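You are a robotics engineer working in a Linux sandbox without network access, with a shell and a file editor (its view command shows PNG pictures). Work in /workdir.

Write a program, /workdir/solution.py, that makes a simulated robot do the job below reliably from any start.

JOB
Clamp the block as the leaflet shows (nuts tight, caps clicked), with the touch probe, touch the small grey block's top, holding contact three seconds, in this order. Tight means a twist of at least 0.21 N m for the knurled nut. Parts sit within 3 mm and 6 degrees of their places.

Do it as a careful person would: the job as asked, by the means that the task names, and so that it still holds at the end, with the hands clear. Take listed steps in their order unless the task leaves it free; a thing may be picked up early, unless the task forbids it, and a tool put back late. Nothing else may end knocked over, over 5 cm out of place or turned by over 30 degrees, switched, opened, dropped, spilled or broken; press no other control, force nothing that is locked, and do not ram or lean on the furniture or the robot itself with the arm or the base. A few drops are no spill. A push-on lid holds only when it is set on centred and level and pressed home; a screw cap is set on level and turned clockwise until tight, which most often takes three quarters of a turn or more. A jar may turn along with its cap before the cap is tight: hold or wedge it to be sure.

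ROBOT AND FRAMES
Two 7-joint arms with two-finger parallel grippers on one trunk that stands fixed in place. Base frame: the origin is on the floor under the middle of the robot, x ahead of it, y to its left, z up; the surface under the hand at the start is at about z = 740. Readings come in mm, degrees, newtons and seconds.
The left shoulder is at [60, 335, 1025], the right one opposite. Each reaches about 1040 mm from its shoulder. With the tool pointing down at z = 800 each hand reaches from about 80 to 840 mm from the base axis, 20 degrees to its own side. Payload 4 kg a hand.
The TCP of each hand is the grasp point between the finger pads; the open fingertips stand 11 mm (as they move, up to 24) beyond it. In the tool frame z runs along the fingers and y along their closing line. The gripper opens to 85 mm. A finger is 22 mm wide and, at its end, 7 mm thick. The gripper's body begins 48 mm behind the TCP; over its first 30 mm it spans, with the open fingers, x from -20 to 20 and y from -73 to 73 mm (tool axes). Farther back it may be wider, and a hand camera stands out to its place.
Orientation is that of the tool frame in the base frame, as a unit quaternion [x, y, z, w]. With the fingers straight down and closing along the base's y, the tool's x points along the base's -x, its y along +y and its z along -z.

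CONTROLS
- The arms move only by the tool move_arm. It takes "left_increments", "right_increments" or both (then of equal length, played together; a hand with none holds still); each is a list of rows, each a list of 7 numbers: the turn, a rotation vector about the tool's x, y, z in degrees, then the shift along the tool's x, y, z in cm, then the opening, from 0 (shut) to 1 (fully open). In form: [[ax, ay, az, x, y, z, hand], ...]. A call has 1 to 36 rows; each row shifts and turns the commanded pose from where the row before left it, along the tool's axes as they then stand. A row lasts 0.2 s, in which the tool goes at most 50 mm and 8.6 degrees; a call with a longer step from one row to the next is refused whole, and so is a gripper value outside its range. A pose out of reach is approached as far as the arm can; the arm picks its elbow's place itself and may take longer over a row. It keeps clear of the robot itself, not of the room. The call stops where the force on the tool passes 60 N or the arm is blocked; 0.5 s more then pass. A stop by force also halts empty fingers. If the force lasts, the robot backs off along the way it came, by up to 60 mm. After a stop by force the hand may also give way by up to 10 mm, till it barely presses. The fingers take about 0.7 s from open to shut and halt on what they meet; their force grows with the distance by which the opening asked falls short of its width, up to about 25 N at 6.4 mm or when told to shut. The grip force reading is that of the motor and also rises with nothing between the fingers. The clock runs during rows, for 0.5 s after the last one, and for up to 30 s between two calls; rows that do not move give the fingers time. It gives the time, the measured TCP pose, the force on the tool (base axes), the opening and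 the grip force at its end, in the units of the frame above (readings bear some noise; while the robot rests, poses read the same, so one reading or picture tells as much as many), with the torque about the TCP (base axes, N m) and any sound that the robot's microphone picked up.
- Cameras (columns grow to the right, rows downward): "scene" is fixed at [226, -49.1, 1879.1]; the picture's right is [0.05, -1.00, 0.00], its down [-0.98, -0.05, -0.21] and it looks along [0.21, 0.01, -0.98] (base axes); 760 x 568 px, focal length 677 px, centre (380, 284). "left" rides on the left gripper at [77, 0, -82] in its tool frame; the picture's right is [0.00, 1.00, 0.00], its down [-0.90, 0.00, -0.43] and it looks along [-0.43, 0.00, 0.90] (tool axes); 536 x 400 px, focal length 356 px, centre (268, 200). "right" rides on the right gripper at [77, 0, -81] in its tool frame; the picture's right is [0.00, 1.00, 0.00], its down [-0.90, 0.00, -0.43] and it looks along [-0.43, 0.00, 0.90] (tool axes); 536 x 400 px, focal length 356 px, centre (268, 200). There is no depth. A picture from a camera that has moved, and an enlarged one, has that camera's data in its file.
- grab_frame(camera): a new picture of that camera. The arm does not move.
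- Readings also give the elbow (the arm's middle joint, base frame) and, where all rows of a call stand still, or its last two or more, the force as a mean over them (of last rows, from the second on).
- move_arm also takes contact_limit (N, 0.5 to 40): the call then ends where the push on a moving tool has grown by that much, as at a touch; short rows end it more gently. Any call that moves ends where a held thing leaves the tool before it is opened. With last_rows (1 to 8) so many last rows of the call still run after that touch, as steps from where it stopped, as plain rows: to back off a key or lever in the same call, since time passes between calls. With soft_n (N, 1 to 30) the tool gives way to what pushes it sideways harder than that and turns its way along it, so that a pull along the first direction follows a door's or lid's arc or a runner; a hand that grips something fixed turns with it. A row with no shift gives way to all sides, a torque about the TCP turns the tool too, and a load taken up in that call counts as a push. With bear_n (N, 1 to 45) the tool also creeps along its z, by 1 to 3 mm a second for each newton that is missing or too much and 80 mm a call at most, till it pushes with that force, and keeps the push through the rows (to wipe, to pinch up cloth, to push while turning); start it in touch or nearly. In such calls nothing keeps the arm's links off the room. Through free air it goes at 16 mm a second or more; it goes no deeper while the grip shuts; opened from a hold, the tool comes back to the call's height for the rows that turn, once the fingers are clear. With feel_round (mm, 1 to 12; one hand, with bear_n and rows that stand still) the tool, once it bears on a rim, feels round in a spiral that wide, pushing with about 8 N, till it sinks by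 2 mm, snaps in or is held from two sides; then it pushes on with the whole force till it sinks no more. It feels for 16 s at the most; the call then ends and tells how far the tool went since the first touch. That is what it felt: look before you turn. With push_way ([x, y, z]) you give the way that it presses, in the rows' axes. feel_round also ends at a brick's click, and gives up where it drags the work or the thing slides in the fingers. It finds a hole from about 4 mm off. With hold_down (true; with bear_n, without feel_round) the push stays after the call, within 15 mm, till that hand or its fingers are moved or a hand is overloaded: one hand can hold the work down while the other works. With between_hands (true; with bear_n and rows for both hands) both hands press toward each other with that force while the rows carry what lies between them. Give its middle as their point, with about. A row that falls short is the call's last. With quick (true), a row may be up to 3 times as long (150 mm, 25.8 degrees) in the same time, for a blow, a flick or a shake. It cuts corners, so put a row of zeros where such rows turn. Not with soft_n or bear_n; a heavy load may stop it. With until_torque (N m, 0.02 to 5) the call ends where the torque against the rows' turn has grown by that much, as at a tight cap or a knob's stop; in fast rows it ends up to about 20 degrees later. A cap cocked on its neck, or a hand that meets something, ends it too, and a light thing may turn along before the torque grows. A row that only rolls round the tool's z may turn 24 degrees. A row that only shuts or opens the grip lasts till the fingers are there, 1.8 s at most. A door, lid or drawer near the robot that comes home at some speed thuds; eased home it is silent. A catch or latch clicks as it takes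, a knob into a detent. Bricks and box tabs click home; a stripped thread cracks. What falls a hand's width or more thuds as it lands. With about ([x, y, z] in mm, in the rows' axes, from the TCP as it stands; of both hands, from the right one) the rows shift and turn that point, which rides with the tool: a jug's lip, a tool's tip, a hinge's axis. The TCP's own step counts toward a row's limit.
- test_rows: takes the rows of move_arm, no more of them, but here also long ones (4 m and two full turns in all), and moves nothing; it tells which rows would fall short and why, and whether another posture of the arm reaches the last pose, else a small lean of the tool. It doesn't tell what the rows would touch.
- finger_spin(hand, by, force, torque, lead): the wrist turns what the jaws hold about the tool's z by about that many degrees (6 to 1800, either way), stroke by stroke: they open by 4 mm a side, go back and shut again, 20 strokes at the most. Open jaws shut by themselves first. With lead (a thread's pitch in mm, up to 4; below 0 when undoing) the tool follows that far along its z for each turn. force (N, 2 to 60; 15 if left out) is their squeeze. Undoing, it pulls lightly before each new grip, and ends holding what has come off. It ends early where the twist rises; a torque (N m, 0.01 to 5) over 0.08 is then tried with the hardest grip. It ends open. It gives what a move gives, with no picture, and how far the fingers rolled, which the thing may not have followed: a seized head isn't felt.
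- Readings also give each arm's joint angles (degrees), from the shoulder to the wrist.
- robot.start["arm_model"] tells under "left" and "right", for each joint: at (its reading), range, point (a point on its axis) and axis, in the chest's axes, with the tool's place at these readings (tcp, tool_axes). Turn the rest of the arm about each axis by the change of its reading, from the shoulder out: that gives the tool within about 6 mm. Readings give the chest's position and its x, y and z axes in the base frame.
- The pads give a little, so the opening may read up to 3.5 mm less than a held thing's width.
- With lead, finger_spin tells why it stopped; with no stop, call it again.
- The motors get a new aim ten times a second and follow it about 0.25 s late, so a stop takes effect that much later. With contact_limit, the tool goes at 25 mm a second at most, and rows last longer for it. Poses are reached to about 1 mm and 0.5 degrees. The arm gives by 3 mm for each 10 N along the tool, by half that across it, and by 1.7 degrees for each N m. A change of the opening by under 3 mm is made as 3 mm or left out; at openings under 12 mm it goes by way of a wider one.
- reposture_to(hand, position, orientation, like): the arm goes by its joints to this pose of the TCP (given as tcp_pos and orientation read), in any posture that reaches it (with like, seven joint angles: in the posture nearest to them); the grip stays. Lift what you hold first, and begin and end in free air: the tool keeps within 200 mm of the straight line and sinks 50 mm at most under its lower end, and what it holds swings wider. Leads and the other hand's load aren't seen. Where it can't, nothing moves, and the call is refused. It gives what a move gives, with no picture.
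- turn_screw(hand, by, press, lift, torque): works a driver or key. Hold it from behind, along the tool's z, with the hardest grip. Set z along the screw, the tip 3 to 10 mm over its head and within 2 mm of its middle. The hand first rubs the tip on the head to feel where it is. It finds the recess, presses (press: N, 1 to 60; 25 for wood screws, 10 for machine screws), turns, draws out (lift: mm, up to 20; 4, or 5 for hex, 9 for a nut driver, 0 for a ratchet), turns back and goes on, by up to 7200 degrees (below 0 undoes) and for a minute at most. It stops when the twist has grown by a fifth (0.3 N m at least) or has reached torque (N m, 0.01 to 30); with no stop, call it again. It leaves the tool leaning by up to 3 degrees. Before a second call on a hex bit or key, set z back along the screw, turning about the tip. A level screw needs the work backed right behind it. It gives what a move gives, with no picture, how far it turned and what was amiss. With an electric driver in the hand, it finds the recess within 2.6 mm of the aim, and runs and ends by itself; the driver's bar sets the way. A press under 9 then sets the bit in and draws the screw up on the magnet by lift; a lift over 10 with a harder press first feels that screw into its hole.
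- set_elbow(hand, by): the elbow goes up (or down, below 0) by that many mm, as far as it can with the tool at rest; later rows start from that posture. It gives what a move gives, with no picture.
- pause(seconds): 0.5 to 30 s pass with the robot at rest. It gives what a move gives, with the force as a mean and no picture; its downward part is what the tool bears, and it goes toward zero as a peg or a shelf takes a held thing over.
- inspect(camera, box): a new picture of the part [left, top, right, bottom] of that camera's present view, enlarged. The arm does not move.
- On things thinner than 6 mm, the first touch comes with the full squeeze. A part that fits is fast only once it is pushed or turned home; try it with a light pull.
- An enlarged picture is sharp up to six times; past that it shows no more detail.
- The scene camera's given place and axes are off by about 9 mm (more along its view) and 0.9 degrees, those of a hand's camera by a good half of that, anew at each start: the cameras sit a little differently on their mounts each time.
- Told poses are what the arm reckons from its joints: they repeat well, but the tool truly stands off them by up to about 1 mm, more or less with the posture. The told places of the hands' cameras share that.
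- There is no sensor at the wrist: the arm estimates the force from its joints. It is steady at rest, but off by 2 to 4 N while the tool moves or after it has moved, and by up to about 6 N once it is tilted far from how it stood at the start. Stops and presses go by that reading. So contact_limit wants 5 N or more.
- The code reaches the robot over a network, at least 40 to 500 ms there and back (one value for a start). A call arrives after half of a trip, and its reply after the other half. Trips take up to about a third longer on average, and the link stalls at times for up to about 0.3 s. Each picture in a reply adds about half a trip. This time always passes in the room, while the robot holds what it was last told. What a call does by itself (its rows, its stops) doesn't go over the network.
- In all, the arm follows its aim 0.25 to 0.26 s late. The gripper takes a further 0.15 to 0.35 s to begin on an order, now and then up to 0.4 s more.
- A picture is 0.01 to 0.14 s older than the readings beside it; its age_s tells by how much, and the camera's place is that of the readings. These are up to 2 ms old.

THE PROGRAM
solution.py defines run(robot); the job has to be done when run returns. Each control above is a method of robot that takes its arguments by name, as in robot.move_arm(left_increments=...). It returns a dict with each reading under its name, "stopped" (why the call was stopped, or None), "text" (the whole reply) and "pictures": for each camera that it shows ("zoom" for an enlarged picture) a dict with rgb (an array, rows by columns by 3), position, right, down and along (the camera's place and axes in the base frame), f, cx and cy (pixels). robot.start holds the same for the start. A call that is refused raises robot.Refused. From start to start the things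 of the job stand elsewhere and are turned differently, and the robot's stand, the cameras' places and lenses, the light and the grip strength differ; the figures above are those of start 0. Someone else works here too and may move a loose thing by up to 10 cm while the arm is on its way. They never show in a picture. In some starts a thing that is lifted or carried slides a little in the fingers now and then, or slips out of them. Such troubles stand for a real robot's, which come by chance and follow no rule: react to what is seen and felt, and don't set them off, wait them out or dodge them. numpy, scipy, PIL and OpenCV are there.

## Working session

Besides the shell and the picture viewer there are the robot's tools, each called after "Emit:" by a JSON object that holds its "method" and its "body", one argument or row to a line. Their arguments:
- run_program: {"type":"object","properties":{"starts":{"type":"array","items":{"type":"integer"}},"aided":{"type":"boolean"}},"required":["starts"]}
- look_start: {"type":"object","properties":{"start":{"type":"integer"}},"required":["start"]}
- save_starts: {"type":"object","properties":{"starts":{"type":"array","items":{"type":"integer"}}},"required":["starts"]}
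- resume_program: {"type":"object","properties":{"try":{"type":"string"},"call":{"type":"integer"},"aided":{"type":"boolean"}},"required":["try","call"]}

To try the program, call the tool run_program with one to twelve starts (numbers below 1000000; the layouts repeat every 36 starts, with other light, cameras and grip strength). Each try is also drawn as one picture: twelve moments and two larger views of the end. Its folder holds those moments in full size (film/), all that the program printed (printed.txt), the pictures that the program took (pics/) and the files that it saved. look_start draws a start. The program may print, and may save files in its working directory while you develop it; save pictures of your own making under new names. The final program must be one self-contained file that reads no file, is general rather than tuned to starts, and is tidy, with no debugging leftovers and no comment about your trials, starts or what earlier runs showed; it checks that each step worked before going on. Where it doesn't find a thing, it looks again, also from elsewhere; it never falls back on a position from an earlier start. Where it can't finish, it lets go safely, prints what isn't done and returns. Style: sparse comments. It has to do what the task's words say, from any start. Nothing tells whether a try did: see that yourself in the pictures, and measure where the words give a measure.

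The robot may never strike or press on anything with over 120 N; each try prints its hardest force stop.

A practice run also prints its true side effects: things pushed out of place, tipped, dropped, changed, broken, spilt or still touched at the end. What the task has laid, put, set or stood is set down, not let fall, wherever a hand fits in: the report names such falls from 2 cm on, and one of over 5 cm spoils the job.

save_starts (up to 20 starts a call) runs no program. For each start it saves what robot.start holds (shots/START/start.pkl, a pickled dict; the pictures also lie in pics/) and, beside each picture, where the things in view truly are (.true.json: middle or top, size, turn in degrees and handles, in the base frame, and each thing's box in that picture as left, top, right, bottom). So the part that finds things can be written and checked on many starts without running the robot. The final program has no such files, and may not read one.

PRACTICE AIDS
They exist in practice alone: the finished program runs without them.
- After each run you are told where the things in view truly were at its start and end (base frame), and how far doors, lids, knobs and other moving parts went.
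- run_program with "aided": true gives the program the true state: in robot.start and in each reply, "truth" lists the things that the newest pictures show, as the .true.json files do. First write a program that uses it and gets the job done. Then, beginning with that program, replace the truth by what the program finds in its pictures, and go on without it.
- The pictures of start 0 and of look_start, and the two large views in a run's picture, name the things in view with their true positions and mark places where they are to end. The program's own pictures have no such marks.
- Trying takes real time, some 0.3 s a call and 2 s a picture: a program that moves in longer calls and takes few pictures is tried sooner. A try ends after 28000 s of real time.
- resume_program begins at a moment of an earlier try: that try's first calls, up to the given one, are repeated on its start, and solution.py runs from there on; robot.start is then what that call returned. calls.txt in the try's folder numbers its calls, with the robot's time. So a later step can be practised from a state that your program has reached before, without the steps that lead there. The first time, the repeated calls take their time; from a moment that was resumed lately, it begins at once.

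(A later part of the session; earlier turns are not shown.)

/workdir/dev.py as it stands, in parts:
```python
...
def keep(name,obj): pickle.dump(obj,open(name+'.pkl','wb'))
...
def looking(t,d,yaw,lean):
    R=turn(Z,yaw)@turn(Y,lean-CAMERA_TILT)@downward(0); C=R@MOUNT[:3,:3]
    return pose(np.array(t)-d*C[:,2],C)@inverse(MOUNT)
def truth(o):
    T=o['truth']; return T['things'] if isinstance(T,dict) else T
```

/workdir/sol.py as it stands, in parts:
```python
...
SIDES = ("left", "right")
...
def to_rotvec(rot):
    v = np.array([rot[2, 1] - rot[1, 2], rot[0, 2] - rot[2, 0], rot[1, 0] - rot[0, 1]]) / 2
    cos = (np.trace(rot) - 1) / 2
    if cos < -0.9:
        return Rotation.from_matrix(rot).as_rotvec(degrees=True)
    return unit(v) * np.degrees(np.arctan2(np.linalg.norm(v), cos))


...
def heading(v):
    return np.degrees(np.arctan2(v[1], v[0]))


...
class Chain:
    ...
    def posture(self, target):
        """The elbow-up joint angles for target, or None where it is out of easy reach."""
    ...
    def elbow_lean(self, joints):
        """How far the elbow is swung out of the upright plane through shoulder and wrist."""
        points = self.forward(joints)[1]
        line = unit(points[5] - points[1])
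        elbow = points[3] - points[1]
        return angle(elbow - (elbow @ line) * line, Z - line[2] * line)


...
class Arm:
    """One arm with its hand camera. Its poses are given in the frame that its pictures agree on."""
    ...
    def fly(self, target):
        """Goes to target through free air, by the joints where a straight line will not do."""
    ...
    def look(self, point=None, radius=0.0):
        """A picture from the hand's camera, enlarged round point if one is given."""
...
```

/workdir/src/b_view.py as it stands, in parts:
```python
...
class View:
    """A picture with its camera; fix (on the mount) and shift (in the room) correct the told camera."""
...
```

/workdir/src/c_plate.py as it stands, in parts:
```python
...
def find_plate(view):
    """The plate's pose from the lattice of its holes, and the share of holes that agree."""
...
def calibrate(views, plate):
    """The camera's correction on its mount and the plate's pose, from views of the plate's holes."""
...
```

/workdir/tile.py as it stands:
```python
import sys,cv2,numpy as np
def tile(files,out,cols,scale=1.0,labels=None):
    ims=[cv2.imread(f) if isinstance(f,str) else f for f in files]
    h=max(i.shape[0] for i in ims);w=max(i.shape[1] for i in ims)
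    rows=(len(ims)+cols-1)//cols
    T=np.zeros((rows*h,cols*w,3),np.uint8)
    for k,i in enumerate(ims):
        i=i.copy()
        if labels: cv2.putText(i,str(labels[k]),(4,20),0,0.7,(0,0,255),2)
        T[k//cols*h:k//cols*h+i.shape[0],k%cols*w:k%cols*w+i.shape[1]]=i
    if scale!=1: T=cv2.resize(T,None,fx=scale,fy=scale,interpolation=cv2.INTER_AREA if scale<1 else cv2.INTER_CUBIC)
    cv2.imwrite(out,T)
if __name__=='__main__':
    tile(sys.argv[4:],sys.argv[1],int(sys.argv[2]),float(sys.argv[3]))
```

Emit:
{"method": "run_program", "body": {
  "starts": [2,8]
}}

```text
start 2: the program ran to its end; ended at 69 s after 41 calls; force stops 0; side effects: none; picture: runs/011_start2/film.png
truly, at the start (base frame, mm): locating pin middle [455.0, 261.0, 760.0], turned 11.0 degrees; locating pin middle [490.0, 90.0, 760.0], turned -9.0 degrees; locating pin middle [700.0, 215.0, 760.0], turned -177.0 degrees; locating pin middle [437.0, 186.0, 760.0], turned -166.0 degrees; copper chill plate middle [603.0, -137.0, 755.0], turned -87.0 degrees; small grey block middle [476.0, -29.0, 771.0], turned 19.0 degrees; heel post middle [747.0, 18.0, 753.0], turned -126.0 degrees; brass bush middle [684.0, 136.0, 764.0], turned 49.0 degrees; small strap clamp middle [749.0, -200.0, 746.0], turned 124.0 degrees; thick washer middle [664.0, 251.0, 767.0], turned 90.0 degrees; heel post middle [470.0, 382.0, 753.0], turned -20.0 degrees; brass bush middle [531.0, 146.0, 746.0], turned -121.0 degrees; small strap clamp middle [770.0, -109.0, 746.0], turned 164.0 degrees; thick washer middle [664.0, 297.0, 767.0], turned 90.0 degrees; knurled nut middle [677.0, 38.0, 766.0], turned -154.0 degrees; spatter cap middle [497.0, 255.0, 748.0], turned -33.0 degrees
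truly, at the end (base frame, mm): locating pin middle [455.0, 261.0, 760.0], turned 11.0 degrees; locating pin middle [490.0, 90.0, 760.0], turned -9.0 degrees; locating pin middle [437.0, 186.0, 760.0], turned -166.0 degrees; copper chill plate middle [603.0, -137.0, 755.0], turned -87.0 degrees; heel post middle [747.0, 18.0, 753.0], turned -126.0 degrees; small strap clamp middle [749.0, -200.0, 746.0], turned 124.0 degrees; thick washer middle [664.0, 251.0, 767.0], turned 90.0 degrees; heel post middle [470.0, 382.0, 753.0], turned -20.0 degrees; brass bush middle [531.0, 146.0, 746.0], turned -121.0 degrees; small strap clamp middle [770.0, -109.0, 746.0], turned 164.0 degrees; thick washer middle [664.0, 297.0, 767.0], turned 90.0 degrees; knurled nut middle [677.0, 38.0, 766.0], turned -154.0 degrees; spatter cap middle [497.0, 255.0, 748.0], turned -33.0 degrees; knurled nut middle [619.0, 96.0, 766.0], turned 20.0 degrees; spatter cap middle [603.0, 265.0, 766.0], turned 23.0 degrees; touch probe middle [452.0, -151.0, 753.0], turned 142.0 degrees

start 8: the program ran to its end; ended at 78 s after 39 calls; force stops 0; side effects: none; picture: runs/011_start8/film.png
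truly, at the start (base frame, mm): locating pin middle [786.0, 286.0, 760.0], turned 150.0 degrees; locating pin middle [535.0, -98.0, 760.0], turned -97.0 degrees; locating pin middle [748.0, 146.0, 760.0], turned -65.0 degrees; locating pin middle [367.0, 263.0, 760.0], turned -115.0 degrees; copper chill plate middle [595.0, -239.0, 755.0], turned -90.0 degrees; small grey block middle [728.0, -206.0, 771.0], turned 92.0 degrees; heel post middle [806.0, -20.0, 753.0], turned -128.0 degrees; brass bush middle [583.0, 338.0, 746.0], turned 149.0 degrees; small strap clamp middle [774.0, -167.0, 746.0], turned 82.0 degrees; thick washer middle [664.0, 151.0, 767.0], turned 90.0 degrees; heel post middle [586.0, 121.0, 751.0], turned 90.0 degrees; brass bush middle [625.0, 135.0, 764.0], turned 135.0 degrees; small strap clamp middle [390.0, -46.0, 746.0], turned 17.0 degrees; thick washer middle [664.0, 197.0, 767.0], turned 90.0 degrees; knurled nut middle [717.0, 40.0, 766.0], turned 4.0 degrees; spatter cap middle [501.0, 56.0, 748.0], turned 168.0 degrees
truly, at the end (base frame, mm): locating pin middle [786.0, 286.0, 760.0], turned 150.0 degrees; locating pin middle [535.0, -98.0, 760.0], turned -97.0 degrees; locating pin middle [367.0, 263.0, 760.0], turned -115.0 degrees; copper chill plate middle [595.0, -239.0, 755.0], turned -90.0 degrees; small grey block middle [728.0, -206.0, 771.0], turned 92.0 degrees; brass bush middle [583.0, 338.0, 746.0], turned 149.0 degrees; small strap clamp middle [774.0, -167.0, 746.0], turned 82.0 degrees; thick washer middle [664.0, 151.0, 767.0], turned 90.0 degrees; heel post middle [586.0, 121.0, 751.0], turned 90.0 degrees; brass bush middle [625.0, 135.0, 764.0], turned 135.0 degrees; small strap clamp middle [390.0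, -46.0, 746.0], turned 17.0 degrees; thick washer middle [664.0, 197.0, 767.0], turned 90.0 degrees; knurled nut middle [717.0, 40.0, 766.0], turned 4.0 degrees; spatter cap middle [501.0, 56.0, 748.0], turned 168.0 degrees; spatter cap middle [478.0, 207.0, 748.0], turned 158.0 degrees; touch probe middle [706.0, -160.0, 768.0], turned -115.0 degrees
```

```bash
cd /workdir; cut -c1-150 runs/011_start2/log.txt; cut -c1-30 runs/011_start8/log.txt | tr '\n' ';'; cat > t5.py <<'E'
from dev import *
from tile import tile
for st in (2,8):
    D,plate=pickle.load(open(f'runs/011_start{st}/survey.pkl','rb'))
    for s in SIDES:
        t=time.time(); fix,P=calibrate([View(d) for d in D if d['side']==s],plate); print(fix[:3,3],to_rotvec(fix[:3,:3]),P[:3,3],heading(P[:3,0]),time.time()-t)
tile([d['rgb'][...,::-1] for d in D],'v/a.png',5,.7)
E
python3 t5.py
```

```text
True
True
[644.  78. 758.] 0.9467309
left -190 60 0 25.5 0 True [ 18.3  33.6  -4.5  53.6   2.3  93.  -22. ] [ 20.5   33.38   0.    53.64   0.01  92.91 -20.46] 4 21.0 20
left 0 0 -75 25.5 0 True [ 21.5  57.6 -17.2  36.5  14.5  87.4  43.3] [26.19 56.28  0.   37.26 -0.05 86.42 48.85] 17 24.0 24
skip 0 0 0 45
left 0 0 75 25.5 0 True [ 24.   49.8  11.8  51.2  -9.   79.7 -89.7] [ 19.34  49.95   0.    50.42   0.04  79.63 -94.32] 8 28.8 28
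left 0 0 0 -15 0 True [ 64.3  30.8  34.8 113.9  44.1   9.9 -80. ] [  39.47   28.02    0.    112.92   77.85   24.99 -108.64] 17 32.0 31
left 70 60 0 0 0 True [ 15.2  31.  -10.9  69.9  18.4  57.  -30.3] [ 21.43  30.49   0.    69.86  10.92  56.14 -25.61] 7 34.1 33
left 70 300 0 0 0 True [-15.   26.6 -14.6  77.4   6.3  51.2   0.6] [-5.78 25.73 -0.02 77.71 -3.18 51.15  7.21] 8 36.5 36
left -70 300 0 10 0 True [-16.5  20.7 -14.8  82.6   4.7  61.7   1.8] [-6.26 20.   -0.   82.66 -1.92 61.88  6.97] 7 37.9 38
left -200 300 0 25.5 0 True [-13.6  26.7 -13.7  67.5   6.   86.4   1.2] [-5.64 26.04  0.01 67.55 -0.01 86.34  5.68] 8 39.3 40
right -70 70 0 5 0 True [ 22.7  34.  -33.7  67.2  35.5  72.3 -57.4] [ 40.3   29.95  -0.    68.47  14.34  66.3  -44.34] 22 44.2 45
right -190 60 0 25.5 0 True [ 34.1  49.    0.   24.1  -0.1 107.  -34.2] [ 34.16  48.83   0.    24.43   0.02 106.7  -34.18] 3 48.1 50
right 0 0 -75 25.5 80 True [34.9 64.2 -8.8 20.6  7.9 95.5 36.9] [36.33 63.53  0.   21.62 -0.04 94.81 38.65] 11 51.1 53
skip 0 0 0 45
right 0 0 75 25.5 40 True [  33.8   57.9   11.3   33.9   -9.7   88.7 -102.4] [  30.92   58.04    0.01   33.52    0.04   88.45 -105.94] 8 55.9 56
right 0 0 0 -15 0 True [ 67.1  40.1  22.9  91.   35.1  29.4 -80. ] [ 53.11  39.18  -0.03  90.05  56.68  38.49 -95.36] 14 59.1 59
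right 70 60 0 0 0 True [ 36.1  42.3   2.   48.6  13.8  68.4 -37.4] [ 35.47  42.32  -0.    48.6   15.59  68.55 -38.58] 0 61.1 62
right 70 300 0 0 0 True [ 11.5  27.1  -1.2  75.6   7.2  52.5 -15.3] [ 12.42  26.98   0.05  75.7    6.67  52.43 -15.28] 1 63.3 64
right -70 300 0 10 0 True [ 11.8  21.4  -2.3  80.8   5.2  62.8 -15.5] [ 13.41  21.35   0.01  80.66   4.    62.89 -14.78] 2 64.7 66
right -200 300 0 25.5 0 True [ 10.4  27.3  -2.9  65.6   1.4  86.8 -12.9] [ 12.11  27.37  -0.    65.42  -0.    87.14 -12.13] 2 66.1 68
True;True;[648. -12. 758.] 0.9714585;left -190 60 0 25.5 0 True [ 2;left 0 0 -75 25.5 40 True [ 29;skip 0 0 0 45;left 0 0 75 25.5 0 True [ 28.4;left 0 0 0 -15 0 True [ 61.6  ;left 70 60 0 0 0 True [ 23.2  ;left 70 300 0 0 0 True [ -6.  ;left -70 300 0 10 0 True [ -7.;left -200 300 0 25.5 0 True [ ;right -70 70 0 5 0 True [ 25.7;right -190 60 0 25.5 0 True [ ;right 0 0 -75 25.5 40 True [ 2;skip 0 0 0 45;right 0 0 75 25.5 0 True [ 26.;right 0 0 0 -15 0 True [ 60.8 ;right 70 60 0 0 0 True [ 18.9 ;right 70 300 0 0 0 True [-12.3;right -70 300 0 10 0 True [-14;right -200 300 0 25.5 0 True [;[-2.27  2.4  -3.8 ] [ 0.27  0.35 -0.24] [644.82  80.11 758.15] -0.011637336817911901 4.799754619598389
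[ 4.91 -3.07  0.71] [-0.02 -0.31  0.39] [645.08  80.63 757.23] 0.010239616611350272 4.964167833328247
[ 2.93  2.7  -1.27] [0.05 0.4  0.37] [645.92 -19.3  758.8 ] 0.046854538090605434 5.038491487503052
[ 2.52 -3.25  2.61] [-0.2  -0.24 -0.2 ] [645.41 -20.8  757.86] -0.10230085824941437 4.848626136779785
```

View /workdir/v/a.png

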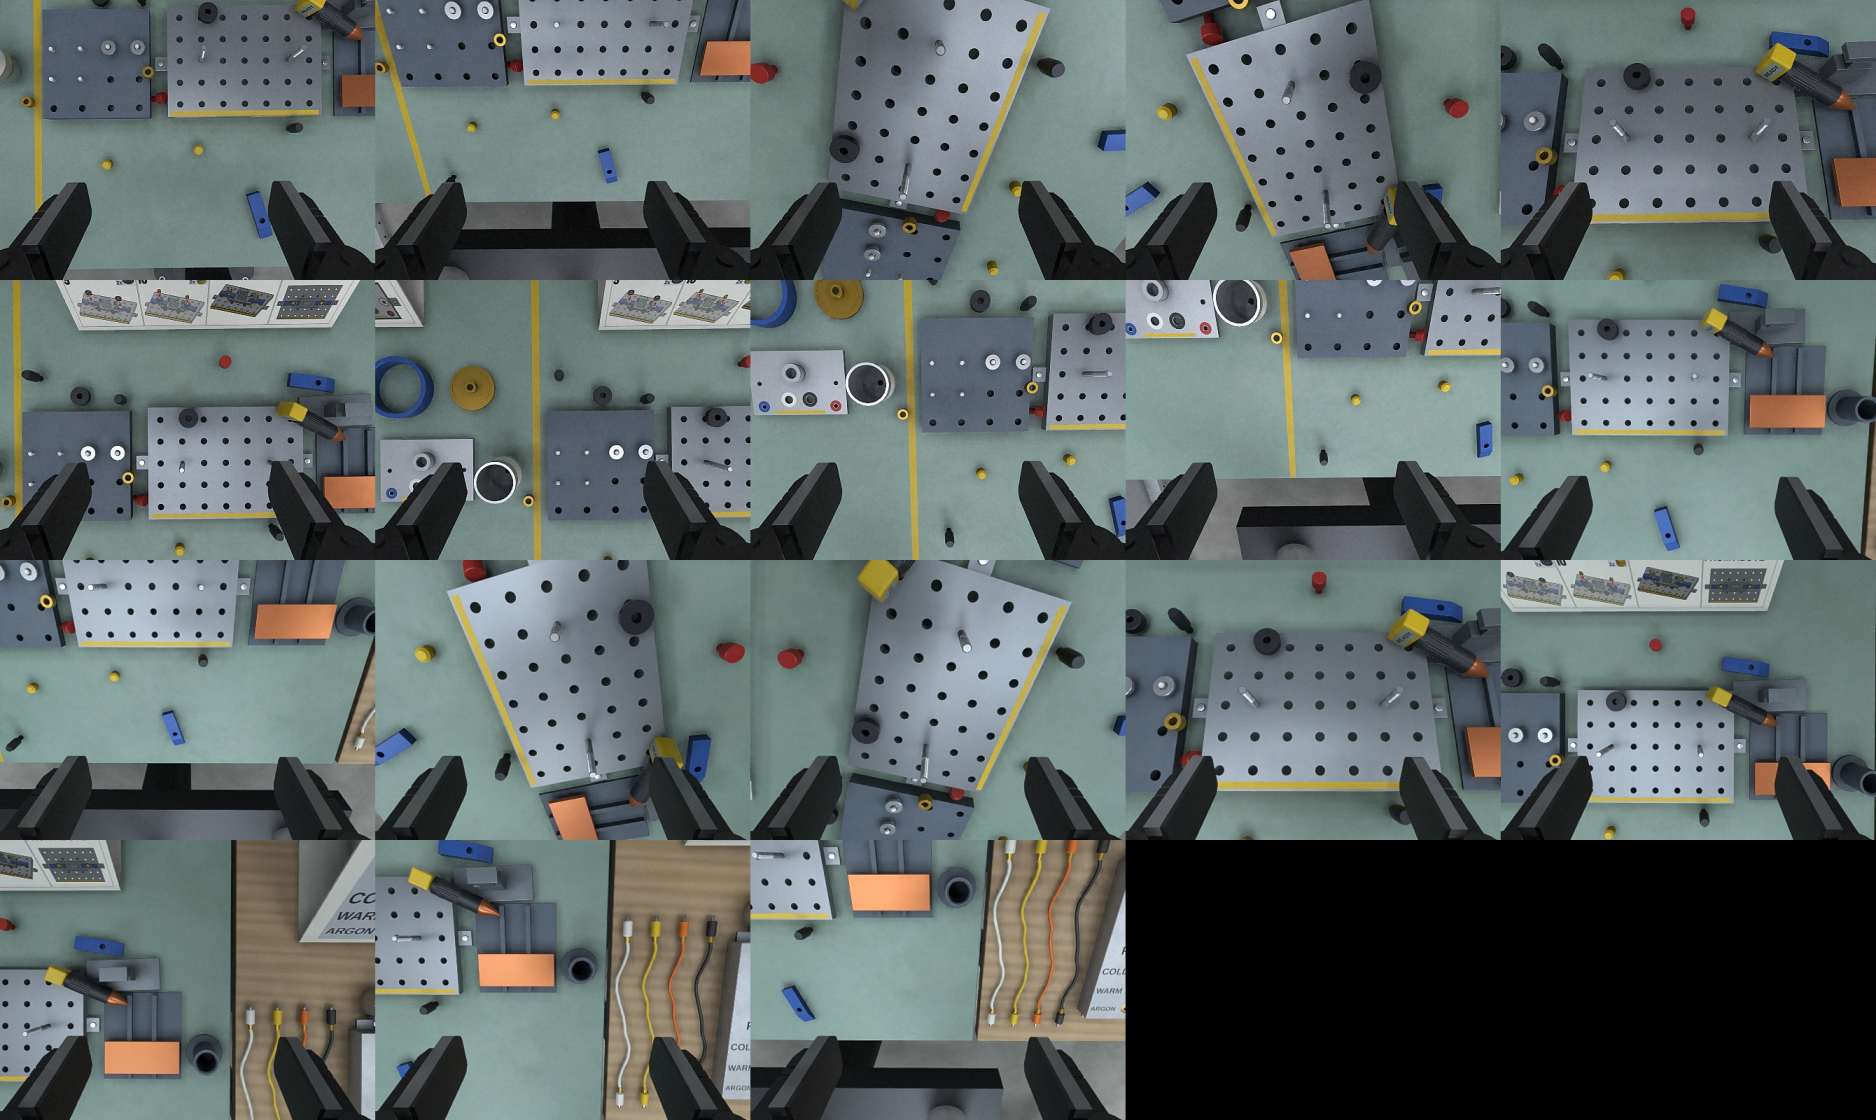

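```bash
cd /workdir; cat >> dev.py <<'E'
def pack(v): return dict(rgb=v.rgb.astype(np.uint8),position=v.told[:3,3],right=v.told[:3,0],down=v.told[:3,1],along=v.told[:3,2],f=v.f,cx=v.centre[0]+.5,cy=v.centre[1]+.5,side=v.side,gap=v.gap)
class Spy:
    def __init__(s,robot): s._r=robot; s.start=robot.start; s.Refused=robot.Refused; s.truth={}; s.note(robot.start)
    def note(s,o):
        if 'truth' in o:
            for t in truth(o): s.truth[(t['name'],tuple(t['centre']))]=t
    def __getattr__(s,n):
        def call(**kw):
            o=getattr(s._r,n)(**kw); s.note(o); return o
        return call
E
cat > solution.py <<'E'
import os; os.environ['OPENBLAS_NUM_THREADS']='1'
import sys; sys.path.insert(0,'/workdir')
from dev import *
def run(robot):
    robot=Spy(robot)
    sys.stdout=open('log.txt','w'); t0=time.time()
    A={s:Arm(robot,s) for s in SIDES}
    def park(a): return a.fly(looking(np.array([400,480*a.sign,740]),420,0,20))
    print(park(A['right']))
    a=A['left']; print(a.fly(looking(np.array([520,80,740]),420,0,0)))
    v=a.look(); D=[pack(v)]; plate,sc=find_plate(v); print(plate[:3,3],sc); C=plate[:3,3]
    for side in SIDES:
        a=A[side]; sg=a.sign
        st=[((-190,60),450,0,25.5),((0,0),280,-75,25.5),((0,0),280,75,25.5),((0,0),280,0,-15),((70,40),400,0,0),((180,110),410,0,-10),((180,330),410,0,-10),((50,300),400,0,0),((-70,300),400,0,10),((-200,300),440,0,25.5)]
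        if side=='right': st=[((-70,70),400,0,5)]+st
        for (dx,dy),d,yaw,lean in st:
            for back in (0,40,80,120):
                T=looking(C+[dx-back*.5,sg*(dy+back*.5),0],d,yaw*sg,lean)
                if a.chain.posture(T) is not None: break
            else: print('skip',dx,dy,yaw,lean); continue
            ok=a.fly(T); v=a.look(); D.append(pack(v))
            print(side,dx,dy,yaw,lean,back,ok,a.joints,round(a.chain.elbow_lean(a.joints)),a.reply['time'],round(time.time()-t0))
        if side=='left': park(a)
    keep('survey',(D,plate,list(robot.truth.values())))
E
```

```text
(no output)
```

Emit:
{"method": "run_program", "body": {
  "starts": [0,4,6,7,8,9,11,12,13,14,15,18],
  "aided": true
}}

```text
start 0: the program ran to its end; ended at 76 s after 49 calls; force stops 0; side effects: none; picture: runs/012_start0/film.png
truly, at the start (base frame, mm): locating pin middle [688.0, 126.0, 760.0], turned -99.0 degrees; locating pin middle [440.0, 7.0, 760.0], turned -17.0 degrees; locating pin middle [337.0, 303.0, 760.0], turned 54.0 degrees; locating pin middle [580.0, 85.0, 763.0], turned 92.0 degrees; copper chill plate middle [485.0, -238.0, 755.0], turned -90.0 degrees; small grey block middle [599.0, -339.0, 773.0], turned 158.0 degrees; heel post middle [637.0, 315.0, 753.0], turned 150.0 degrees; brass bush middle [530.0, -12.0, 764.0], turned -99.0 degrees; small strap clamp middle [335.0, -107.0, 746.0], turned 133.0 degrees; thick washer middle [564.0, 151.0, 767.0], turned 90.0 degrees; heel post middle [395.0, 366.0, 753.0], turned 62.0 degrees; brass bush middle [417.0, 284.0, 746.0], turned 148.0 degrees; small strap clamp middle [296.0, -300.0, 746.0], turned 3.0 degrees; thick washer middle [564.0, 197.0, 767.0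], turned 90.0 degrees; knurled nut middle [689.0, -63.0, 748.0], turned -85.0 degrees; spatter cap middle [542.0, 35.0, 766.0], turned 143.0 degrees
truly, at the end (base frame, mm): locating pin middle [688.0, 126.0, 760.0], turned -99.0 degrees; locating pin middle [440.0, 7.0, 760.0], turned -17.0 degrees; locating pin middle [337.0, 303.0, 760.0], turned 54.0 degrees; locating pin middle [580.0, 85.0, 763.0], turned 92.0 degrees; copper chill plate middle [485.0, -238.0, 755.0], turned -90.0 degrees; small grey block middle [599.0, -339.0, 773.0], turned 158.0 degrees; heel post middle [637.0, 315.0, 753.0], turned 150.0 degrees; brass bush middle [530.0, -12.0, 764.0], turned -99.0 degrees; small strap clamp middle [335.0, -107.0, 746.0], turned 133.0 degrees; thick washer middle [564.0, 151.0, 767.0], turned 90.0 degrees; heel post middle [395.0, 366.0, 753.0], turned 62.0 degrees; brass bush middle [417.0, 284.0, 746.0], turned 148.0 degrees; small strap clamp middle [296.0, -300.0, 746.0], turned 3.0 degrees; thick washer middle [564.0, 197.0, 767.0], turned 90.0 degrees; knurled nut middle [689.0, -63.0, 748.0], turned -85.0 degrees; spatter cap middle [542.0, 35.0, 766.0], turned 143.0 degrees

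start 4: the program ran to its end; ended at 88 s after 50 calls; force stops 0; side effects: none; picture: runs/012_start4/film.png
truly, at the start (base frame, mm): locating pin middle [418.0, 240.0, 748.0], turned 93.0 degrees; locating pin middle [598.0, 470.0, 760.0], turned 38.0 degrees; locating pin middle [424.0, 290.0, 760.0], turned -167.0 degrees; locating pin middle [375.0, 361.0, 760.0], turned 170.0 degrees; copper chill plate middle [510.0, -91.0, 755.0], turned -90.0 degrees; small grey block middle [652.0, -140.0, 783.0], turned -164.0 degrees; heel post middle [588.0, -24.0, 757.0], turned 10.0 degrees; brass bush middle [423.0, 417.0, 746.0], turned 163.0 degrees; small strap clamp middle [309.0, 38.0, 746.0], turned 128.0 degrees; thick washer middle [564.0, 301.0, 767.0], turned 90.0 degrees; heel post middle [405.0, 112.0, 753.0], turned 137.0 degrees; brass bush middle [512.0, 214.0, 764.0], turned -122.0 degrees; small strap clamp middle [643.0, -147.0, 746.0], turned -94.0 degrees; thick washer middle [564.0, 347.0, 767.0], turned 90.0 degrees; knurled nut middle [534.0, 404.0, 766.0], turned 134.0 degrees; spatter cap middle [641.0, 297.0, 748.0], turned 125.0 degrees
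truly, at the end (base frame, mm): locating pin middle [418.0, 240.0, 748.0], turned 93.0 degrees; locating pin middle [598.0, 470.0, 760.0], turned 38.0 degrees; locating pin middle [424.0, 290.0, 760.0], turned -167.0 degrees; locating pin middle [375.0, 361.0, 760.0], turned 170.0 degrees; copper chill plate middle [510.0, -91.0, 755.0], turned -90.0 degrees; small grey block middle [652.0, -140.0, 783.0], turned -164.0 degrees; heel post middle [588.0, -24.0, 757.0], turned 10.0 degrees; brass bush middle [423.0, 417.0, 746.0], turned 163.0 degrees; small strap clamp middle [309.0, 38.0, 746.0], turned 128.0 degrees; thick washer middle [564.0, 301.0, 767.0], turned 90.0 degrees; heel post middle [405.0, 112.0, 753.0], turned 137.0 degrees; brass bush middle [512.0, 214.0, 764.0], turned -122.0 degrees; small strap clamp middle [643.0, -147.0, 746.0], turned -94.0 degrees; thick washer middle [564.0, 347.0, 767.0], turned 90.0 degrees; knurled nut middle [534.0, 404.0, 766.0], turned 134.0 degrees; spatter cap middle [641.0, 297.0, 748.0], turned 125.0 degrees

start 6: the program ran to its end; ended at 93 s after 48 calls; force stops 0; side effects: none; picture: runs/012_start6/film.png
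truly, at the start (base frame, mm): locating pin middle [362.0, 248.0, 760.0], turned -28.0 degrees; locating pin middle [405.0, 207.0, 748.0], turned -116.0 degrees; locating pin middle [474.0, 480.0, 760.0], turned 62.0 degrees; locating pin middle [469.0, 417.0, 760.0], turned -1.0 degrees; copper chill plate middle [524.0, -138.0, 755.0], turned -92.0 degrees; small grey block middle [724.0, -190.0, 771.0], turned 161.0 degrees; heel post middle [686.0, 57.0, 753.0], turned -136.0 degrees; brass bush middle [563.0, 157.0, 764.0], turned -174.0 degrees; small strap clamp middle [668.0, -279.0, 746.0], turned 36.0 degrees; thick washer middle [564.0, 251.0, 767.0], turned 90.0 degrees; heel post middle [320.0, 119.0, 753.0], turned -58.0 degrees; brass bush middle [427.0, 409.0, 746.0], turned -157.0 degrees; small strap clamp middle [359.0, -36.0, 746.0], turned 28.0 degrees; thick washer middle [564.0, 297.0, 767.0], turned 90.0 degrees; knurled nut middle [413.0, 458.0, 748.0], turned 98.0 degrees; spatter cap middle [558.0, 104.0, 766.0], turned 111.0 degrees
truly, at the end (base frame, mm): locating pin middle [362.0, 248.0, 760.0], turned -28.0 degrees; locating pin middle [405.0, 207.0, 748.0], turned -116.0 degrees; locating pin middle [474.0, 480.0, 760.0], turned 62.0 degrees; locating pin middle [469.0, 417.0, 760.0], turned -1.0 degrees; copper chill plate middle [524.0, -138.0, 755.0], turned -92.0 degrees; small grey block middle [724.0, -190.0, 771.0], turned 161.0 degrees; heel post middle [686.0, 57.0, 753.0], turned -136.0 degrees; brass bush middle [563.0, 157.0, 764.0], turned -174.0 degrees; small strap clamp middle [668.0, -279.0, 746.0], turned 36.0 degrees; thick washer middle [564.0, 251.0, 767.0], turned 90.0 degrees; heel post middle [320.0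, 119.0, 753.0], turned -58.0 degrees; brass bush middle [427.0, 409.0, 746.0], turned -157.0 degrees; small strap clamp middle [359.0, -36.0, 746.0], turned 28.0 degrees; thick washer middle [564.0, 297.0, 767.0], turned 90.0 degrees; knurled nut middle [413.0, 458.0, 748.0], turned 98.0 degrees; spatter cap middle [558.0, 104.0, 766.0], turned 111.0 degrees

start 7: the program ran to its end; ended at 67 s after 48 calls; force stops 0; side effects: none; picture: runs/012_start7/film.png
truly, at the start (base frame, mm): locating pin middle [367.0, 392.0, 760.0], turned 60.0 degrees; locating pin middle [662.0, 405.0, 760.0], turned -54.0 degrees; locating pin middle [592.0, 390.0, 748.0], turned -177.0 degrees; locating pin middle [615.0, 175.0, 760.0], turned 166.0 degrees; copper chill plate middle [485.0, -189.0, 755.0], turned -90.0 degrees; small grey block middle [640.0, -205.0, 783.0], turned -88.0 degrees; heel post middle [685.0, 6.0, 753.0], turned -19.0 degrees; brass bush middle [472.0, 267.0, 764.0], turned -136.0 degrees; small strap clamp middle [360.0, -242.0, 746.0], turned -46.0 degrees; thick washer middle [564.0, 201.0, 767.0], turned 90.0 degrees; heel post middle [383.0, 0.0, 753.0], turned -141.0 degrees; brass bush middle [671.0, 137.0, 746.0], turned 19.0 degrees; small strap clamp middle [626.0, -180.0, 746.0], turned -64.0 degrees; thick washer middle [564.0, 247.0, 767.0], turned 90.0 degrees; knurled nut middle [601.0, -32.0, 766.0], turned -28.0 degrees; spatter cap middle [429.0, 407.0, 748.0], turned -88.0 degrees
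truly, at the end (base frame, mm): locating pin middle [367.0, 392.0, 760.0], turned 60.0 degrees; locating pin middle [662.0, 405.0, 760.0], turned -54.0 degrees; locating pin middle [592.0, 390.0, 748.0], turned -177.0 degrees; copper chill plate middle [485.0, -189.0, 755.0], turned -90.0 degrees; brass bush middle [472.0, 267.0, 764.0], turned -136.0 degrees; small strap clamp middle [360.0, -242.0, 746.0], turned -46.0 degrees; thick washer middle [564.0, 201.0, 767.0], turned 90.0 degrees; heel post middle [383.0, 0.0, 753.0], turned -141.0 degrees; brass bush middle [671.0, 137.0, 746.0], turned 19.0 degrees; thick washer middle [564.0, 247.0, 767.0], turned 90.0 degrees; spatter cap middle [429.0, 407.0, 748.0], turned -88.0 degrees; knurled nut middle [372.0, 122.0, 748.0], turned 48.0 degrees; spatter cap middle [566.0, 316.0, 766.0], turned -34.0 degrees; touch probe middle [455.0, -112.0, 757.0], turned 79.0 degrees; powder hopper middle [535.0, 420.0, 788.0], turned -90.0 degrees; chamber cover middle [535.0, 555.0, 752.0], turned -90.0 degrees

start 8: the program ran to its end; ended at 86 s after 46 calls; force stops 0; side effects: none; picture: runs/012_start8/film.png
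truly, at the start (base frame, mm): locating pin middle [786.0, 286.0, 760.0], turned 150.0 degrees; locating pin middle [535.0, -98.0, 760.0], turned -97.0 degrees; locating pin middle [748.0, 146.0, 760.0], turned -65.0 degrees; locating pin middle [367.0, 263.0, 760.0], turned -115.0 degrees; copper chill plate middle [595.0, -239.0, 755.0], turned -90.0 degrees; small grey block middle [728.0, -206.0, 771.0], turned 92.0 degrees; heel post middle [806.0, -20.0, 753.0], turned -128.0 degrees; brass bush middle [583.0, 338.0, 746.0], turned 149.0 degrees; small strap clamp middle [774.0, -167.0, 746.0], turned 82.0 degrees; thick washer middle [664.0, 151.0, 767.0], turned 90.0 degrees; heel post middle [586.0, 121.0, 751.0], turned 90.0 degrees; brass bush middle [625.0, 135.0, 764.0], turned 135.0 degrees; small strap clamp middle [390.0, -46.0, 746.0], turned 17.0 degrees; thick washer middle [664.0, 197.0, 767.0], turned 90.0 degrees; knurled nut middle [717.0, 40.0, 766.0], turned 4.0 degrees; spatter cap middle [501.0, 56.0, 748.0], turned 168.0 degrees
truly, at the end (base frame, mm): locating pin middle [786.0, 286.0, 760.0], turned 150.0 degrees; locating pin middle [535.0, -98.0, 760.0], turned -97.0 degrees; locating pin middle [367.0, 263.0, 760.0], turned -115.0 degrees; copper chill plate middle [595.0, -239.0, 755.0], turned -90.0 degrees; small grey block middle [728.0, -206.0, 771.0], turned 92.0 degrees; brass bush middle [583.0, 338.0, 746.0], turned 149.0 degrees; small strap clamp middle [774.0, -167.0, 746.0], turned 82.0 degrees; thick washer middle [664.0, 151.0, 767.0], turned 90.0 degrees; heel post middle [586.0, 121.0, 751.0], turned 90.0 degrees; brass bush middle [625.0, 135.0, 764.0], turned 135.0 degrees; small strap clamp middle [390.0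, -46.0, 746.0], turned 17.0 degrees; thick washer middle [664.0, 197.0, 767.0], turned 90.0 degrees; knurled nut middle [717.0, 40.0, 766.0], turned 4.0 degrees; spatter cap middle [501.0, 56.0, 748.0], turned 168.0 degrees; spatter cap middle [478.0, 207.0, 748.0], turned 158.0 degrees; touch probe middle [706.0, -160.0, 768.0], turned -115.0 degrees

start 9: the program ran to its end; ended at 80 s after 48 calls; force stops 0; side effects: none; picture: runs/012_start9/film.png
truly, at the start (base frame, mm): locating pin middle [493.0, -68.0, 760.0], turned 138.0 degrees; locating pin middle [435.0, 27.0, 760.0], turned -167.0 degrees; locating pin middle [751.0, 253.0, 760.0], turned -94.0 degrees; locating pin middle [730.0, 133.0, 760.0], turned 29.0 degrees; copper chill plate middle [565.0, -237.0, 755.0], turned -91.0 degrees; small grey block middle [678.0, -291.0, 773.0], turned 83.0 degrees; heel post middle [702.0, 274.0, 753.0], turned -62.0 degrees; brass bush middle [736.0, 6.0, 746.0], turned 140.0 degrees; small strap clamp middle [392.0, -60.0, 746.0], turned -144.0 degrees; thick washer middle [614.0, 151.0, 767.0], turned 90.0 degrees; heel post middle [396.0, 159.0, 753.0], turned 138.0 degrees; brass bush middle [553.0, 120.0, 749.0], turned 57.0 degrees; small strap clamp middle [826.0, -275.0, 746.0], turned 152.0 degrees; thick washer middle [614.0, 197.0, 767.0], turned 90.0 degrees; knurled nut middle [726.0, 187.0, 748.0], turned -148.0 degrees; spatter cap middle [487.0, 34.0, 748.0], turned 39.0 degrees
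truly, at the end (base frame, mm): locating pin middle [493.0, -68.0, 760.0], turned 138.0 degrees; locating pin middle [435.0, 27.0, 760.0], turned -167.0 degrees; locating pin middle [730.0, 133.0, 760.0], turned 29.0 degrees; copper chill plate middle [565.0, -237.0, 755.0], turned -91.0 degrees; small grey block middle [678.0, -291.0, 773.0], turned 83.0 degrees; brass bush middle [736.0, 6.0, 746.0], turned 140.0 degrees; small strap clamp middle [392.0, -60.0, 746.0], turned -144.0 degrees; thick washer middle [614.0, 151.0, 767.0], turned 90.0 degrees; heel post middle [396.0, 159.0, 753.0], turned 138.0 degrees; brass bush middle [553.0, 120.0, 749.0], turned 57.0 degrees; thick washer middle [614.0, 197.0, 767.0], turned 90.0 degrees; knurled nut middle [726.0, 187.0, 748.0], turned -148.0 degrees; spatter cap middle [487.0, 34.0, 748.0], turned 39.0 degrees; knurled nut middle [679.0, 104.0, 766.0], turned -75.0 degrees; spatter cap middle [455.0, 343.0, 748.0], turned -102.0 degrees; touch probe middle [713.0, -65.0, 753.0], turned 178.0 degrees

start 11: the program ran to its end; ended at 66 s after 48 calls; force stops 0; side effects: none; picture: runs/012_start11/film.png
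truly, at the start (base frame, mm): locating pin middle [415.0, 350.0, 748.0], turned 93.0 degrees; locating pin middle [672.0, 405.0, 760.0], turned -133.0 degrees; locating pin middle [690.0, 254.0, 760.0], turned 38.0 degrees; locating pin middle [301.0, 273.0, 760.0], turned 16.0 degrees; copper chill plate middle [509.0, -190.0, 755.0], turned -85.0 degrees; small grey block middle [720.0, -319.0, 771.0], turned -21.0 degrees; heel post middle [682.0, 295.0, 753.0], turned 96.0 degrees; brass bush middle [648.0, 194.0, 746.0], turned 46.0 degrees; small strap clamp middle [424.0, -10.0, 746.0], turned 85.0 degrees; thick washer middle [564.0, 201.0, 767.0], turned 90.0 degrees; heel post middle [439.0, 185.0, 753.0], turned -137.0 degrees; brass bush middle [571.0, 314.0, 764.0], turned 121.0 degrees; small strap clamp middle [648.0, -176.0, 746.0], turned 106.0 degrees; thick washer middle [564.0, 247.0, 767.0], turned 90.0 degrees; knurled nut middle [648.0, 73.0, 751.0], turned -52.0 degrees; spatter cap middle [492.0, 24.0, 766.0], turned 116.0 degrees
truly, at the end (base frame, mm): locating pin middle [415.0, 350.0, 748.0], turned 93.0 degrees; locating pin middle [301.0, 273.0, 760.0], turned 16.0 degrees; copper chill plate middle [509.0, -190.0, 755.0], turned -85.0 degrees; small grey block middle [720.0, -319.0, 771.0], turned -21.0 degrees; small strap clamp middle [424.0, -10.0, 746.0], turned 85.0 degrees; thick washer middle [564.0, 201.0, 767.0], turned 90.0 degrees; heel post middle [439.0, 185.0, 753.0], turned -137.0 degrees; brass bush middle [571.0, 314.0, 764.0], turned 121.0 degrees; small strap clamp middle [648.0, -176.0, 746.0], turned 106.0 degrees; thick washer middle [564.0, 247.0, 767.0], turned 90.0 degrees; spatter cap middle [492.0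, 24.0, 766.0], turned 116.0 degrees; knurled nut middle [383.0, 180.0, 748.0], turned 180.0 degrees; spatter cap middle [504.0, -19.0, 766.0], turned -167.0 degrees; touch probe middle [337.0, -23.0, 753.0], turned 43.0 degrees; powder hopper middle [535.0, 420.0, 788.0], turned -90.0 degrees; chamber cover middle [535.0, 555.0, 752.0], turned -90.0 degrees

start 12: the program ran to its end; ended at 76 s after 49 calls; force stops 0; side effects: none; picture: runs/012_start12/film.png
truly, at the start (base frame, mm): locating pin middle [350.0, -118.0, 760.0], turned 116.0 degrees; locating pin middle [758.0, 285.0, 760.0], turned -147.0 degrees; locating pin middle [447.0, 81.0, 760.0], turned -54.0 degrees; locating pin middle [629.0, 118.0, 760.0], turned -166.0 degrees; copper chill plate middle [485.0, -238.0, 755.0], turned -90.0 degrees; small grey block middle [630.0, -225.0, 779.0], turned -163.0 degrees; heel post middle [463.0, -159.0, 748.0], turned -130.0 degrees; brass bush middle [510.0, 231.0, 764.0], turned 9.0 degrees; small strap clamp middle [663.0, -117.0, 746.0], turned 75.0 degrees; thick washer middle [564.0, 151.0, 767.0], turned 90.0 degrees; heel post middle [688.0, -15.0, 753.0], turned 69.0 degrees; brass bush middle [390.0, 237.0, 746.0], turned 10.0 degrees; small strap clamp middle [642.0, -380.0, 746.0], turned -72.0 degrees; thick washer middle [564.0, 197.0, 767.0], turned 90.0 degrees; knurled nut middle [411.0, 135.0, 748.0], turned 66.0 degrees; spatter cap middle [577.0, -111.0, 766.0], turned 40.0 degrees
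truly, at the end (base frame, mm): locating pin middle [350.0, -118.0, 760.0], turned 116.0 degrees; locating pin middle [758.0, 285.0, 760.0], turned -147.0 degrees; locating pin middle [447.0, 81.0, 760.0], turned -54.0 degrees; locating pin middle [629.0, 118.0, 760.0], turned -166.0 degrees; copper chill plate middle [485.0, -238.0, 755.0], turned -90.0 degrees; small grey block middle [630.0, -225.0, 779.0], turned -163.0 degrees; heel post middle [463.0, -159.0, 748.0], turned -130.0 degrees; brass bush middle [510.0, 231.0, 764.0], turned 9.0 degrees; small strap clamp middle [663.0, -117.0, 746.0], turned 75.0 degrees; thick washer middle [564.0, 151.0, 767.0], turned 90.0 degrees; heel post middle [688.0, -15.0, 753.0], turned 69.0 degrees; brass bush middle [390.0, 237.0, 746.0], turned 10.0 degrees; small strap clamp middle [642.0, -380.0, 746.0], turned -72.0 degrees; thick washer middle [564.0, 197.0, 767.0], turned 90.0 degrees; knurled nut middle [411.0, 135.0, 748.0], turned 66.0 degrees; spatter cap middle [577.0, -111.0, 766.0], turned 40.0 degrees

start 13: the program ran to its end; ended at 75 s after 46 calls; force stops 0; side effects: none; picture: runs/012_start13/film.png
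truly, at the start (base frame, mm): locating pin middle [535.0, 118.0, 760.0], turned -115.0 degrees; locating pin middle [526.0, 23.0, 760.0], turned -99.0 degrees; locating pin middle [500.0, -5.0, 748.0], turned 26.0 degrees; locating pin middle [783.0, 217.0, 760.0], turned -89.0 degrees; copper chill plate middle [585.0, -238.0, 755.0], turned -90.0 degrees; small grey block middle [758.0, -213.0, 771.0], turned -63.0 degrees; heel post middle [787.0, 289.0, 753.0], turned 163.0 degrees; brass bush middle [620.0, -14.0, 764.0], turned -133.0 degrees; small strap clamp middle [883.0, -288.0, 746.0], turned -161.0 degrees; thick washer middle [664.0, 151.0, 767.0], turned 90.0 degrees; heel post middle [436.0, 148.0, 753.0], turned -40.0 degrees; brass bush middle [533.0, 160.0, 746.0], turned 88.0 degrees; small strap clamp middle [479.0, -119.0, 746.0], turned 106.0 degrees; thick washer middle [664.0, 197.0, 767.0], turned 90.0 degrees; knurled nut middle [690.0, -41.0, 766.0], turned 134.0 degrees; spatter cap middle [749.0, 129.0, 748.0], turned 148.0 degrees
truly, at the end (base frame, mm): locating pin middle [535.0, 118.0, 760.0], turned -115.0 degrees; locating pin middle [526.0, 23.0, 760.0], turned -99.0 degrees; locating pin middle [500.0, -5.0, 748.0], turned 26.0 degrees; locating pin middle [783.0, 217.0, 760.0], turned -89.0 degrees; copper chill plate middle [585.0, -238.0, 755.0], turned -90.0 degrees; heel post middle [787.0, 289.0, 753.0], turned 163.0 degrees; small strap clamp middle [883.0, -288.0, 746.0], turned -161.0 degrees; thick washer middle [664.0, 151.0, 767.0], turned 90.0 degrees; heel post middle [436.0, 148.0, 753.0], turned -40.0 degrees; brass bush middle [533.0, 160.0, 746.0], turned 88.0 degrees; small strap clamp middle [479.0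, -119.0, 746.0], turned 106.0 degrees; thick washer middle [664.0, 197.0, 767.0], turned 90.0 degrees; knurled nut middle [690.0, -41.0, 766.0], turned 134.0 degrees; spatter cap middle [749.0, 129.0, 748.0], turned 148.0 degrees; knurled nut middle [506.0, 289.0, 748.0], turned 86.0 degrees; spatter cap middle [621.0, 97.0, 766.0], turned -138.0 degrees

start 14: the program ran to its end; ended at 73 s after 48 calls; force stops 0; side effects: none; picture: runs/012_start14/film.png
truly, at the start (base frame, mm): locating pin middle [294.0, 210.0, 760.0], turned 4.0 degrees; locating pin middle [382.0, 217.0, 760.0], turned -144.0 degrees; locating pin middle [644.0, 239.0, 760.0], turned -16.0 degrees; locating pin middle [647.0, 86.0, 760.0], turned -152.0 degrees; copper chill plate middle [485.0, -138.0, 755.0], turned -90.0 degrees; small grey block middle [762.0, -255.0, 782.0], turned 115.0 degrees; heel post middle [648.0, 339.0, 753.0], turned 120.0 degrees; brass bush middle [412.0, 74.0, 746.0], turned 9.0 degrees; small strap clamp middle [368.0, -196.0, 746.0], turned -92.0 degrees; thick washer middle [564.0, 251.0, 767.0], turned 90.0 degrees; heel post middle [395.0, 33.0, 753.0], turned 93.0 degrees; brass bush middle [450.0, 225.0, 746.0], turned -150.0 degrees; small strap clamp middle [772.0, -237.0, 746.0], turned 165.0 degrees; thick washer middle [564.0, 297.0, 767.0], turned 90.0 degrees; knurled nut middle [498.0, 337.0, 766.0], turned 158.0 degrees; spatter cap middle [646.0, 417.0, 748.0], turned 77.0 degrees
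truly, at the end (base frame, mm): locating pin middle [294.0, 210.0, 760.0], turned 4.0 degrees; locating pin middle [382.0, 217.0, 760.0], turned -144.0 degrees; copper chill plate middle [485.0, -138.0, 755.0], turned -90.0 degrees; small grey block middle [762.0, -255.0, 782.0], turned 115.0 degrees; heel post middle [648.0, 339.0, 753.0], turned 120.0 degrees; brass bush middle [412.0, 74.0, 746.0], turned 9.0 degrees; small strap clamp middle [368.0, -196.0, 746.0], turned -92.0 degrees; thick washer middle [564.0, 251.0, 767.0], turned 90.0 degrees; heel post middle [395.0, 33.0, 753.0], turned 93.0 degrees; brass bush middle [450.0, 225.0, 746.0], turned -150.0 degrees; thick washer middle [564.0, 297.0, 767.0], turned 90.0 degrees; knurled nut middle [498.0, 337.0, 766.0], turned 158.0 degrees; spatter cap middle [646.0, 417.0, 748.0], turned 77.0 degrees; knurled nut middle [584.0, 136.0, 766.0], turned -111.0 degrees; spatter cap middle [444.0, 484.0, 748.0], turned 37.0 degrees; touch probe middle [349.0, -61.0, 753.0], turned -143.0 degrees

start 15: the program ran to its end; ended at 83 s after 48 calls; force stops 0; side effects: none; picture: runs/012_start15/film.png
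truly, at the start (base frame, mm): locating pin middle [420.0, 12.0, 748.0], turned -91.0 degrees; locating pin middle [447.0, 193.0, 760.0], turned 120.0 degrees; locating pin middle [289.0, 293.0, 760.0], turned -107.0 degrees; locating pin middle [700.0, 309.0, 760.0], turned 14.0 degrees; copper chill plate middle [487.0, -138.0, 755.0], turned -87.0 degrees; small grey block middle [666.0, 59.0, 771.0], turned 91.0 degrees; heel post middle [439.0, 401.0, 753.0], turned -66.0 degrees; brass bush middle [662.0, 319.0, 746.0], turned -120.0 degrees; small strap clamp middle [351.0, 121.0, 746.0], turned -134.0 degrees; thick washer middle [564.0, 251.0, 767.0], turned 90.0 degrees; heel post middle [402.0, 148.0, 753.0], turned 105.0 degrees; brass bush middle [484.0, 371.0, 764.0], turned 174.0 degrees; small strap clamp middle [700.0, -157.0, 746.0], turned 20.0 degrees; thick washer middle [564.0, 297.0, 767.0], turned 90.0 degrees; knurled nut middle [513.0, 305.0, 766.0], turned -58.0 degrees; spatter cap middle [592.0, 51.0, 766.0], turned 15.0 degrees
truly, at the end (base frame, mm): locating pin middle [420.0, 12.0, 748.0], turned -91.0 degrees; locating pin middle [447.0, 193.0, 760.0], turned 120.0 degrees; locating pin middle [289.0, 293.0, 760.0], turned -107.0 degrees; locating pin middle [700.0, 309.0, 760.0], turned 14.0 degrees; copper chill plate middle [487.0, -138.0, 755.0], turned -87.0 degrees; small grey block middle [666.0, 59.0, 771.0], turned 91.0 degrees; heel post middle [439.0, 401.0, 753.0], turned -66.0 degrees; brass bush middle [662.0, 319.0, 746.0], turned -120.0 degrees; small strap clamp middle [351.0, 121.0, 746.0], turned -134.0 degrees; thick washer middle [564.0, 251.0, 767.0], turned 90.0 degrees; heel post middle [402.0,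 148.0, 753.0], turned 105.0 degrees; brass bush middle [484.0, 371.0, 764.0], turned 174.0 degrees; small strap clamp middle [700.0, -157.0, 746.0], turned 20.0 degrees; thick washer middle [564.0, 297.0, 767.0], turned 90.0 degrees; knurled nut middle [513.0, 305.0, 766.0], turned -58.0 degrees; spatter cap middle [592.0, 51.0, 766.0], turned 15.0 degrees

start 18: the program ran to its end; ended at 82 s after 47 calls; force stops 0; side effects: none; picture: runs/012_start18/film.png
truly, at the start (base frame, mm): locating pin middle [468.0, 154.0, 748.0], turned 92.0 degrees; locating pin middle [498.0, 462.0, 760.0], turned 47.0 degrees; locating pin middle [372.0, 166.0, 760.0], turned 142.0 degrees; locating pin middle [679.0, 222.0, 757.0], turned 36.0 degrees; copper chill plate middle [535.0, -138.0, 755.0], turned -90.0 degrees; small grey block middle [666.0, -113.0, 778.0], turned -69.0 degrees; heel post middle [704.0, 65.0, 753.0], turned -22.0 degrees; brass bush middle [558.0, 367.0, 764.0], turned -129.0 degrees; small strap clamp middle [463.0, -20.0, 746.0], turned -139.0 degrees; thick washer middle [614.0, 251.0, 767.0], turned 90.0 degrees; heel post middle [737.0, 172.0, 753.0], turned -10.0 degrees; brass bush middle [662.0, 296.0, 764.0], turned 139.0 degrees; small strap clamp middle [796.0, -112.0, 746.0], turned 170.0 degrees; thick washer middle [614.0, 297.0, 767.0], turned 90.0 degrees; knurled nut middle [585.0, 102.0, 766.0], turned 76.0 degrees; spatter cap middle [725.0, 397.0, 748.0], turned -137.0 degrees
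truly, at the end (base frame, mm): locating pin middle [468.0, 154.0, 748.0], turned 92.0 degrees; locating pin middle [498.0, 462.0, 760.0], turned 47.0 degrees; locating pin middle [372.0, 166.0, 760.0], turned 142.0 degrees; copper chill plate middle [535.0, -138.0, 755.0], turned -90.0 degrees; small grey block middle [666.0, -113.0, 778.0], turned -69.0 degrees; brass bush middle [558.0, 367.0, 764.0], turned -129.0 degrees; small strap clamp middle [463.0, -20.0, 746.0], turned -139.0 degrees; thick washer middle [614.0, 251.0, 767.0], turned 90.0 degrees; small strap clamp middle [796.0, -112.0, 746.0], turned 170.0 degrees; thick washer middle [614.0, 297.0, 767.0], turned 90.0 degrees; knurled nut middle [585.0, 102.0, 766.0], turned 76.0 degrees; spatter cap middle [725.0, 397.0, 748.0], turned -137.0 degrees; knurled nut middle [430.0, 369.0, 748.0], turned 162.0 degrees; spatter cap middle [477.0, 99.0, 748.0], turned -43.0 degrees; touch probe middle [658.0, -266.0, 753.0], turned 23.0 degrees; powder hopper middle [585.0, 470.0, 788.0], turned -90.0 degrees
```

```bash
cd /workdir; grep -h -E "skip|False" runs/012*/log.txt | sort | uniq -c; tail -qn1 runs/012*/log.txt | awk '{print $(NF-1),$NF}' | tr '\n' ';'
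```

```text
76.3 82;65.8 88;75.7 81;74.9 103;73.0 92;82.8 108;81.7 105;87.5 92;92.0 112;67.3 89;85.0 88;79.7 97;
```

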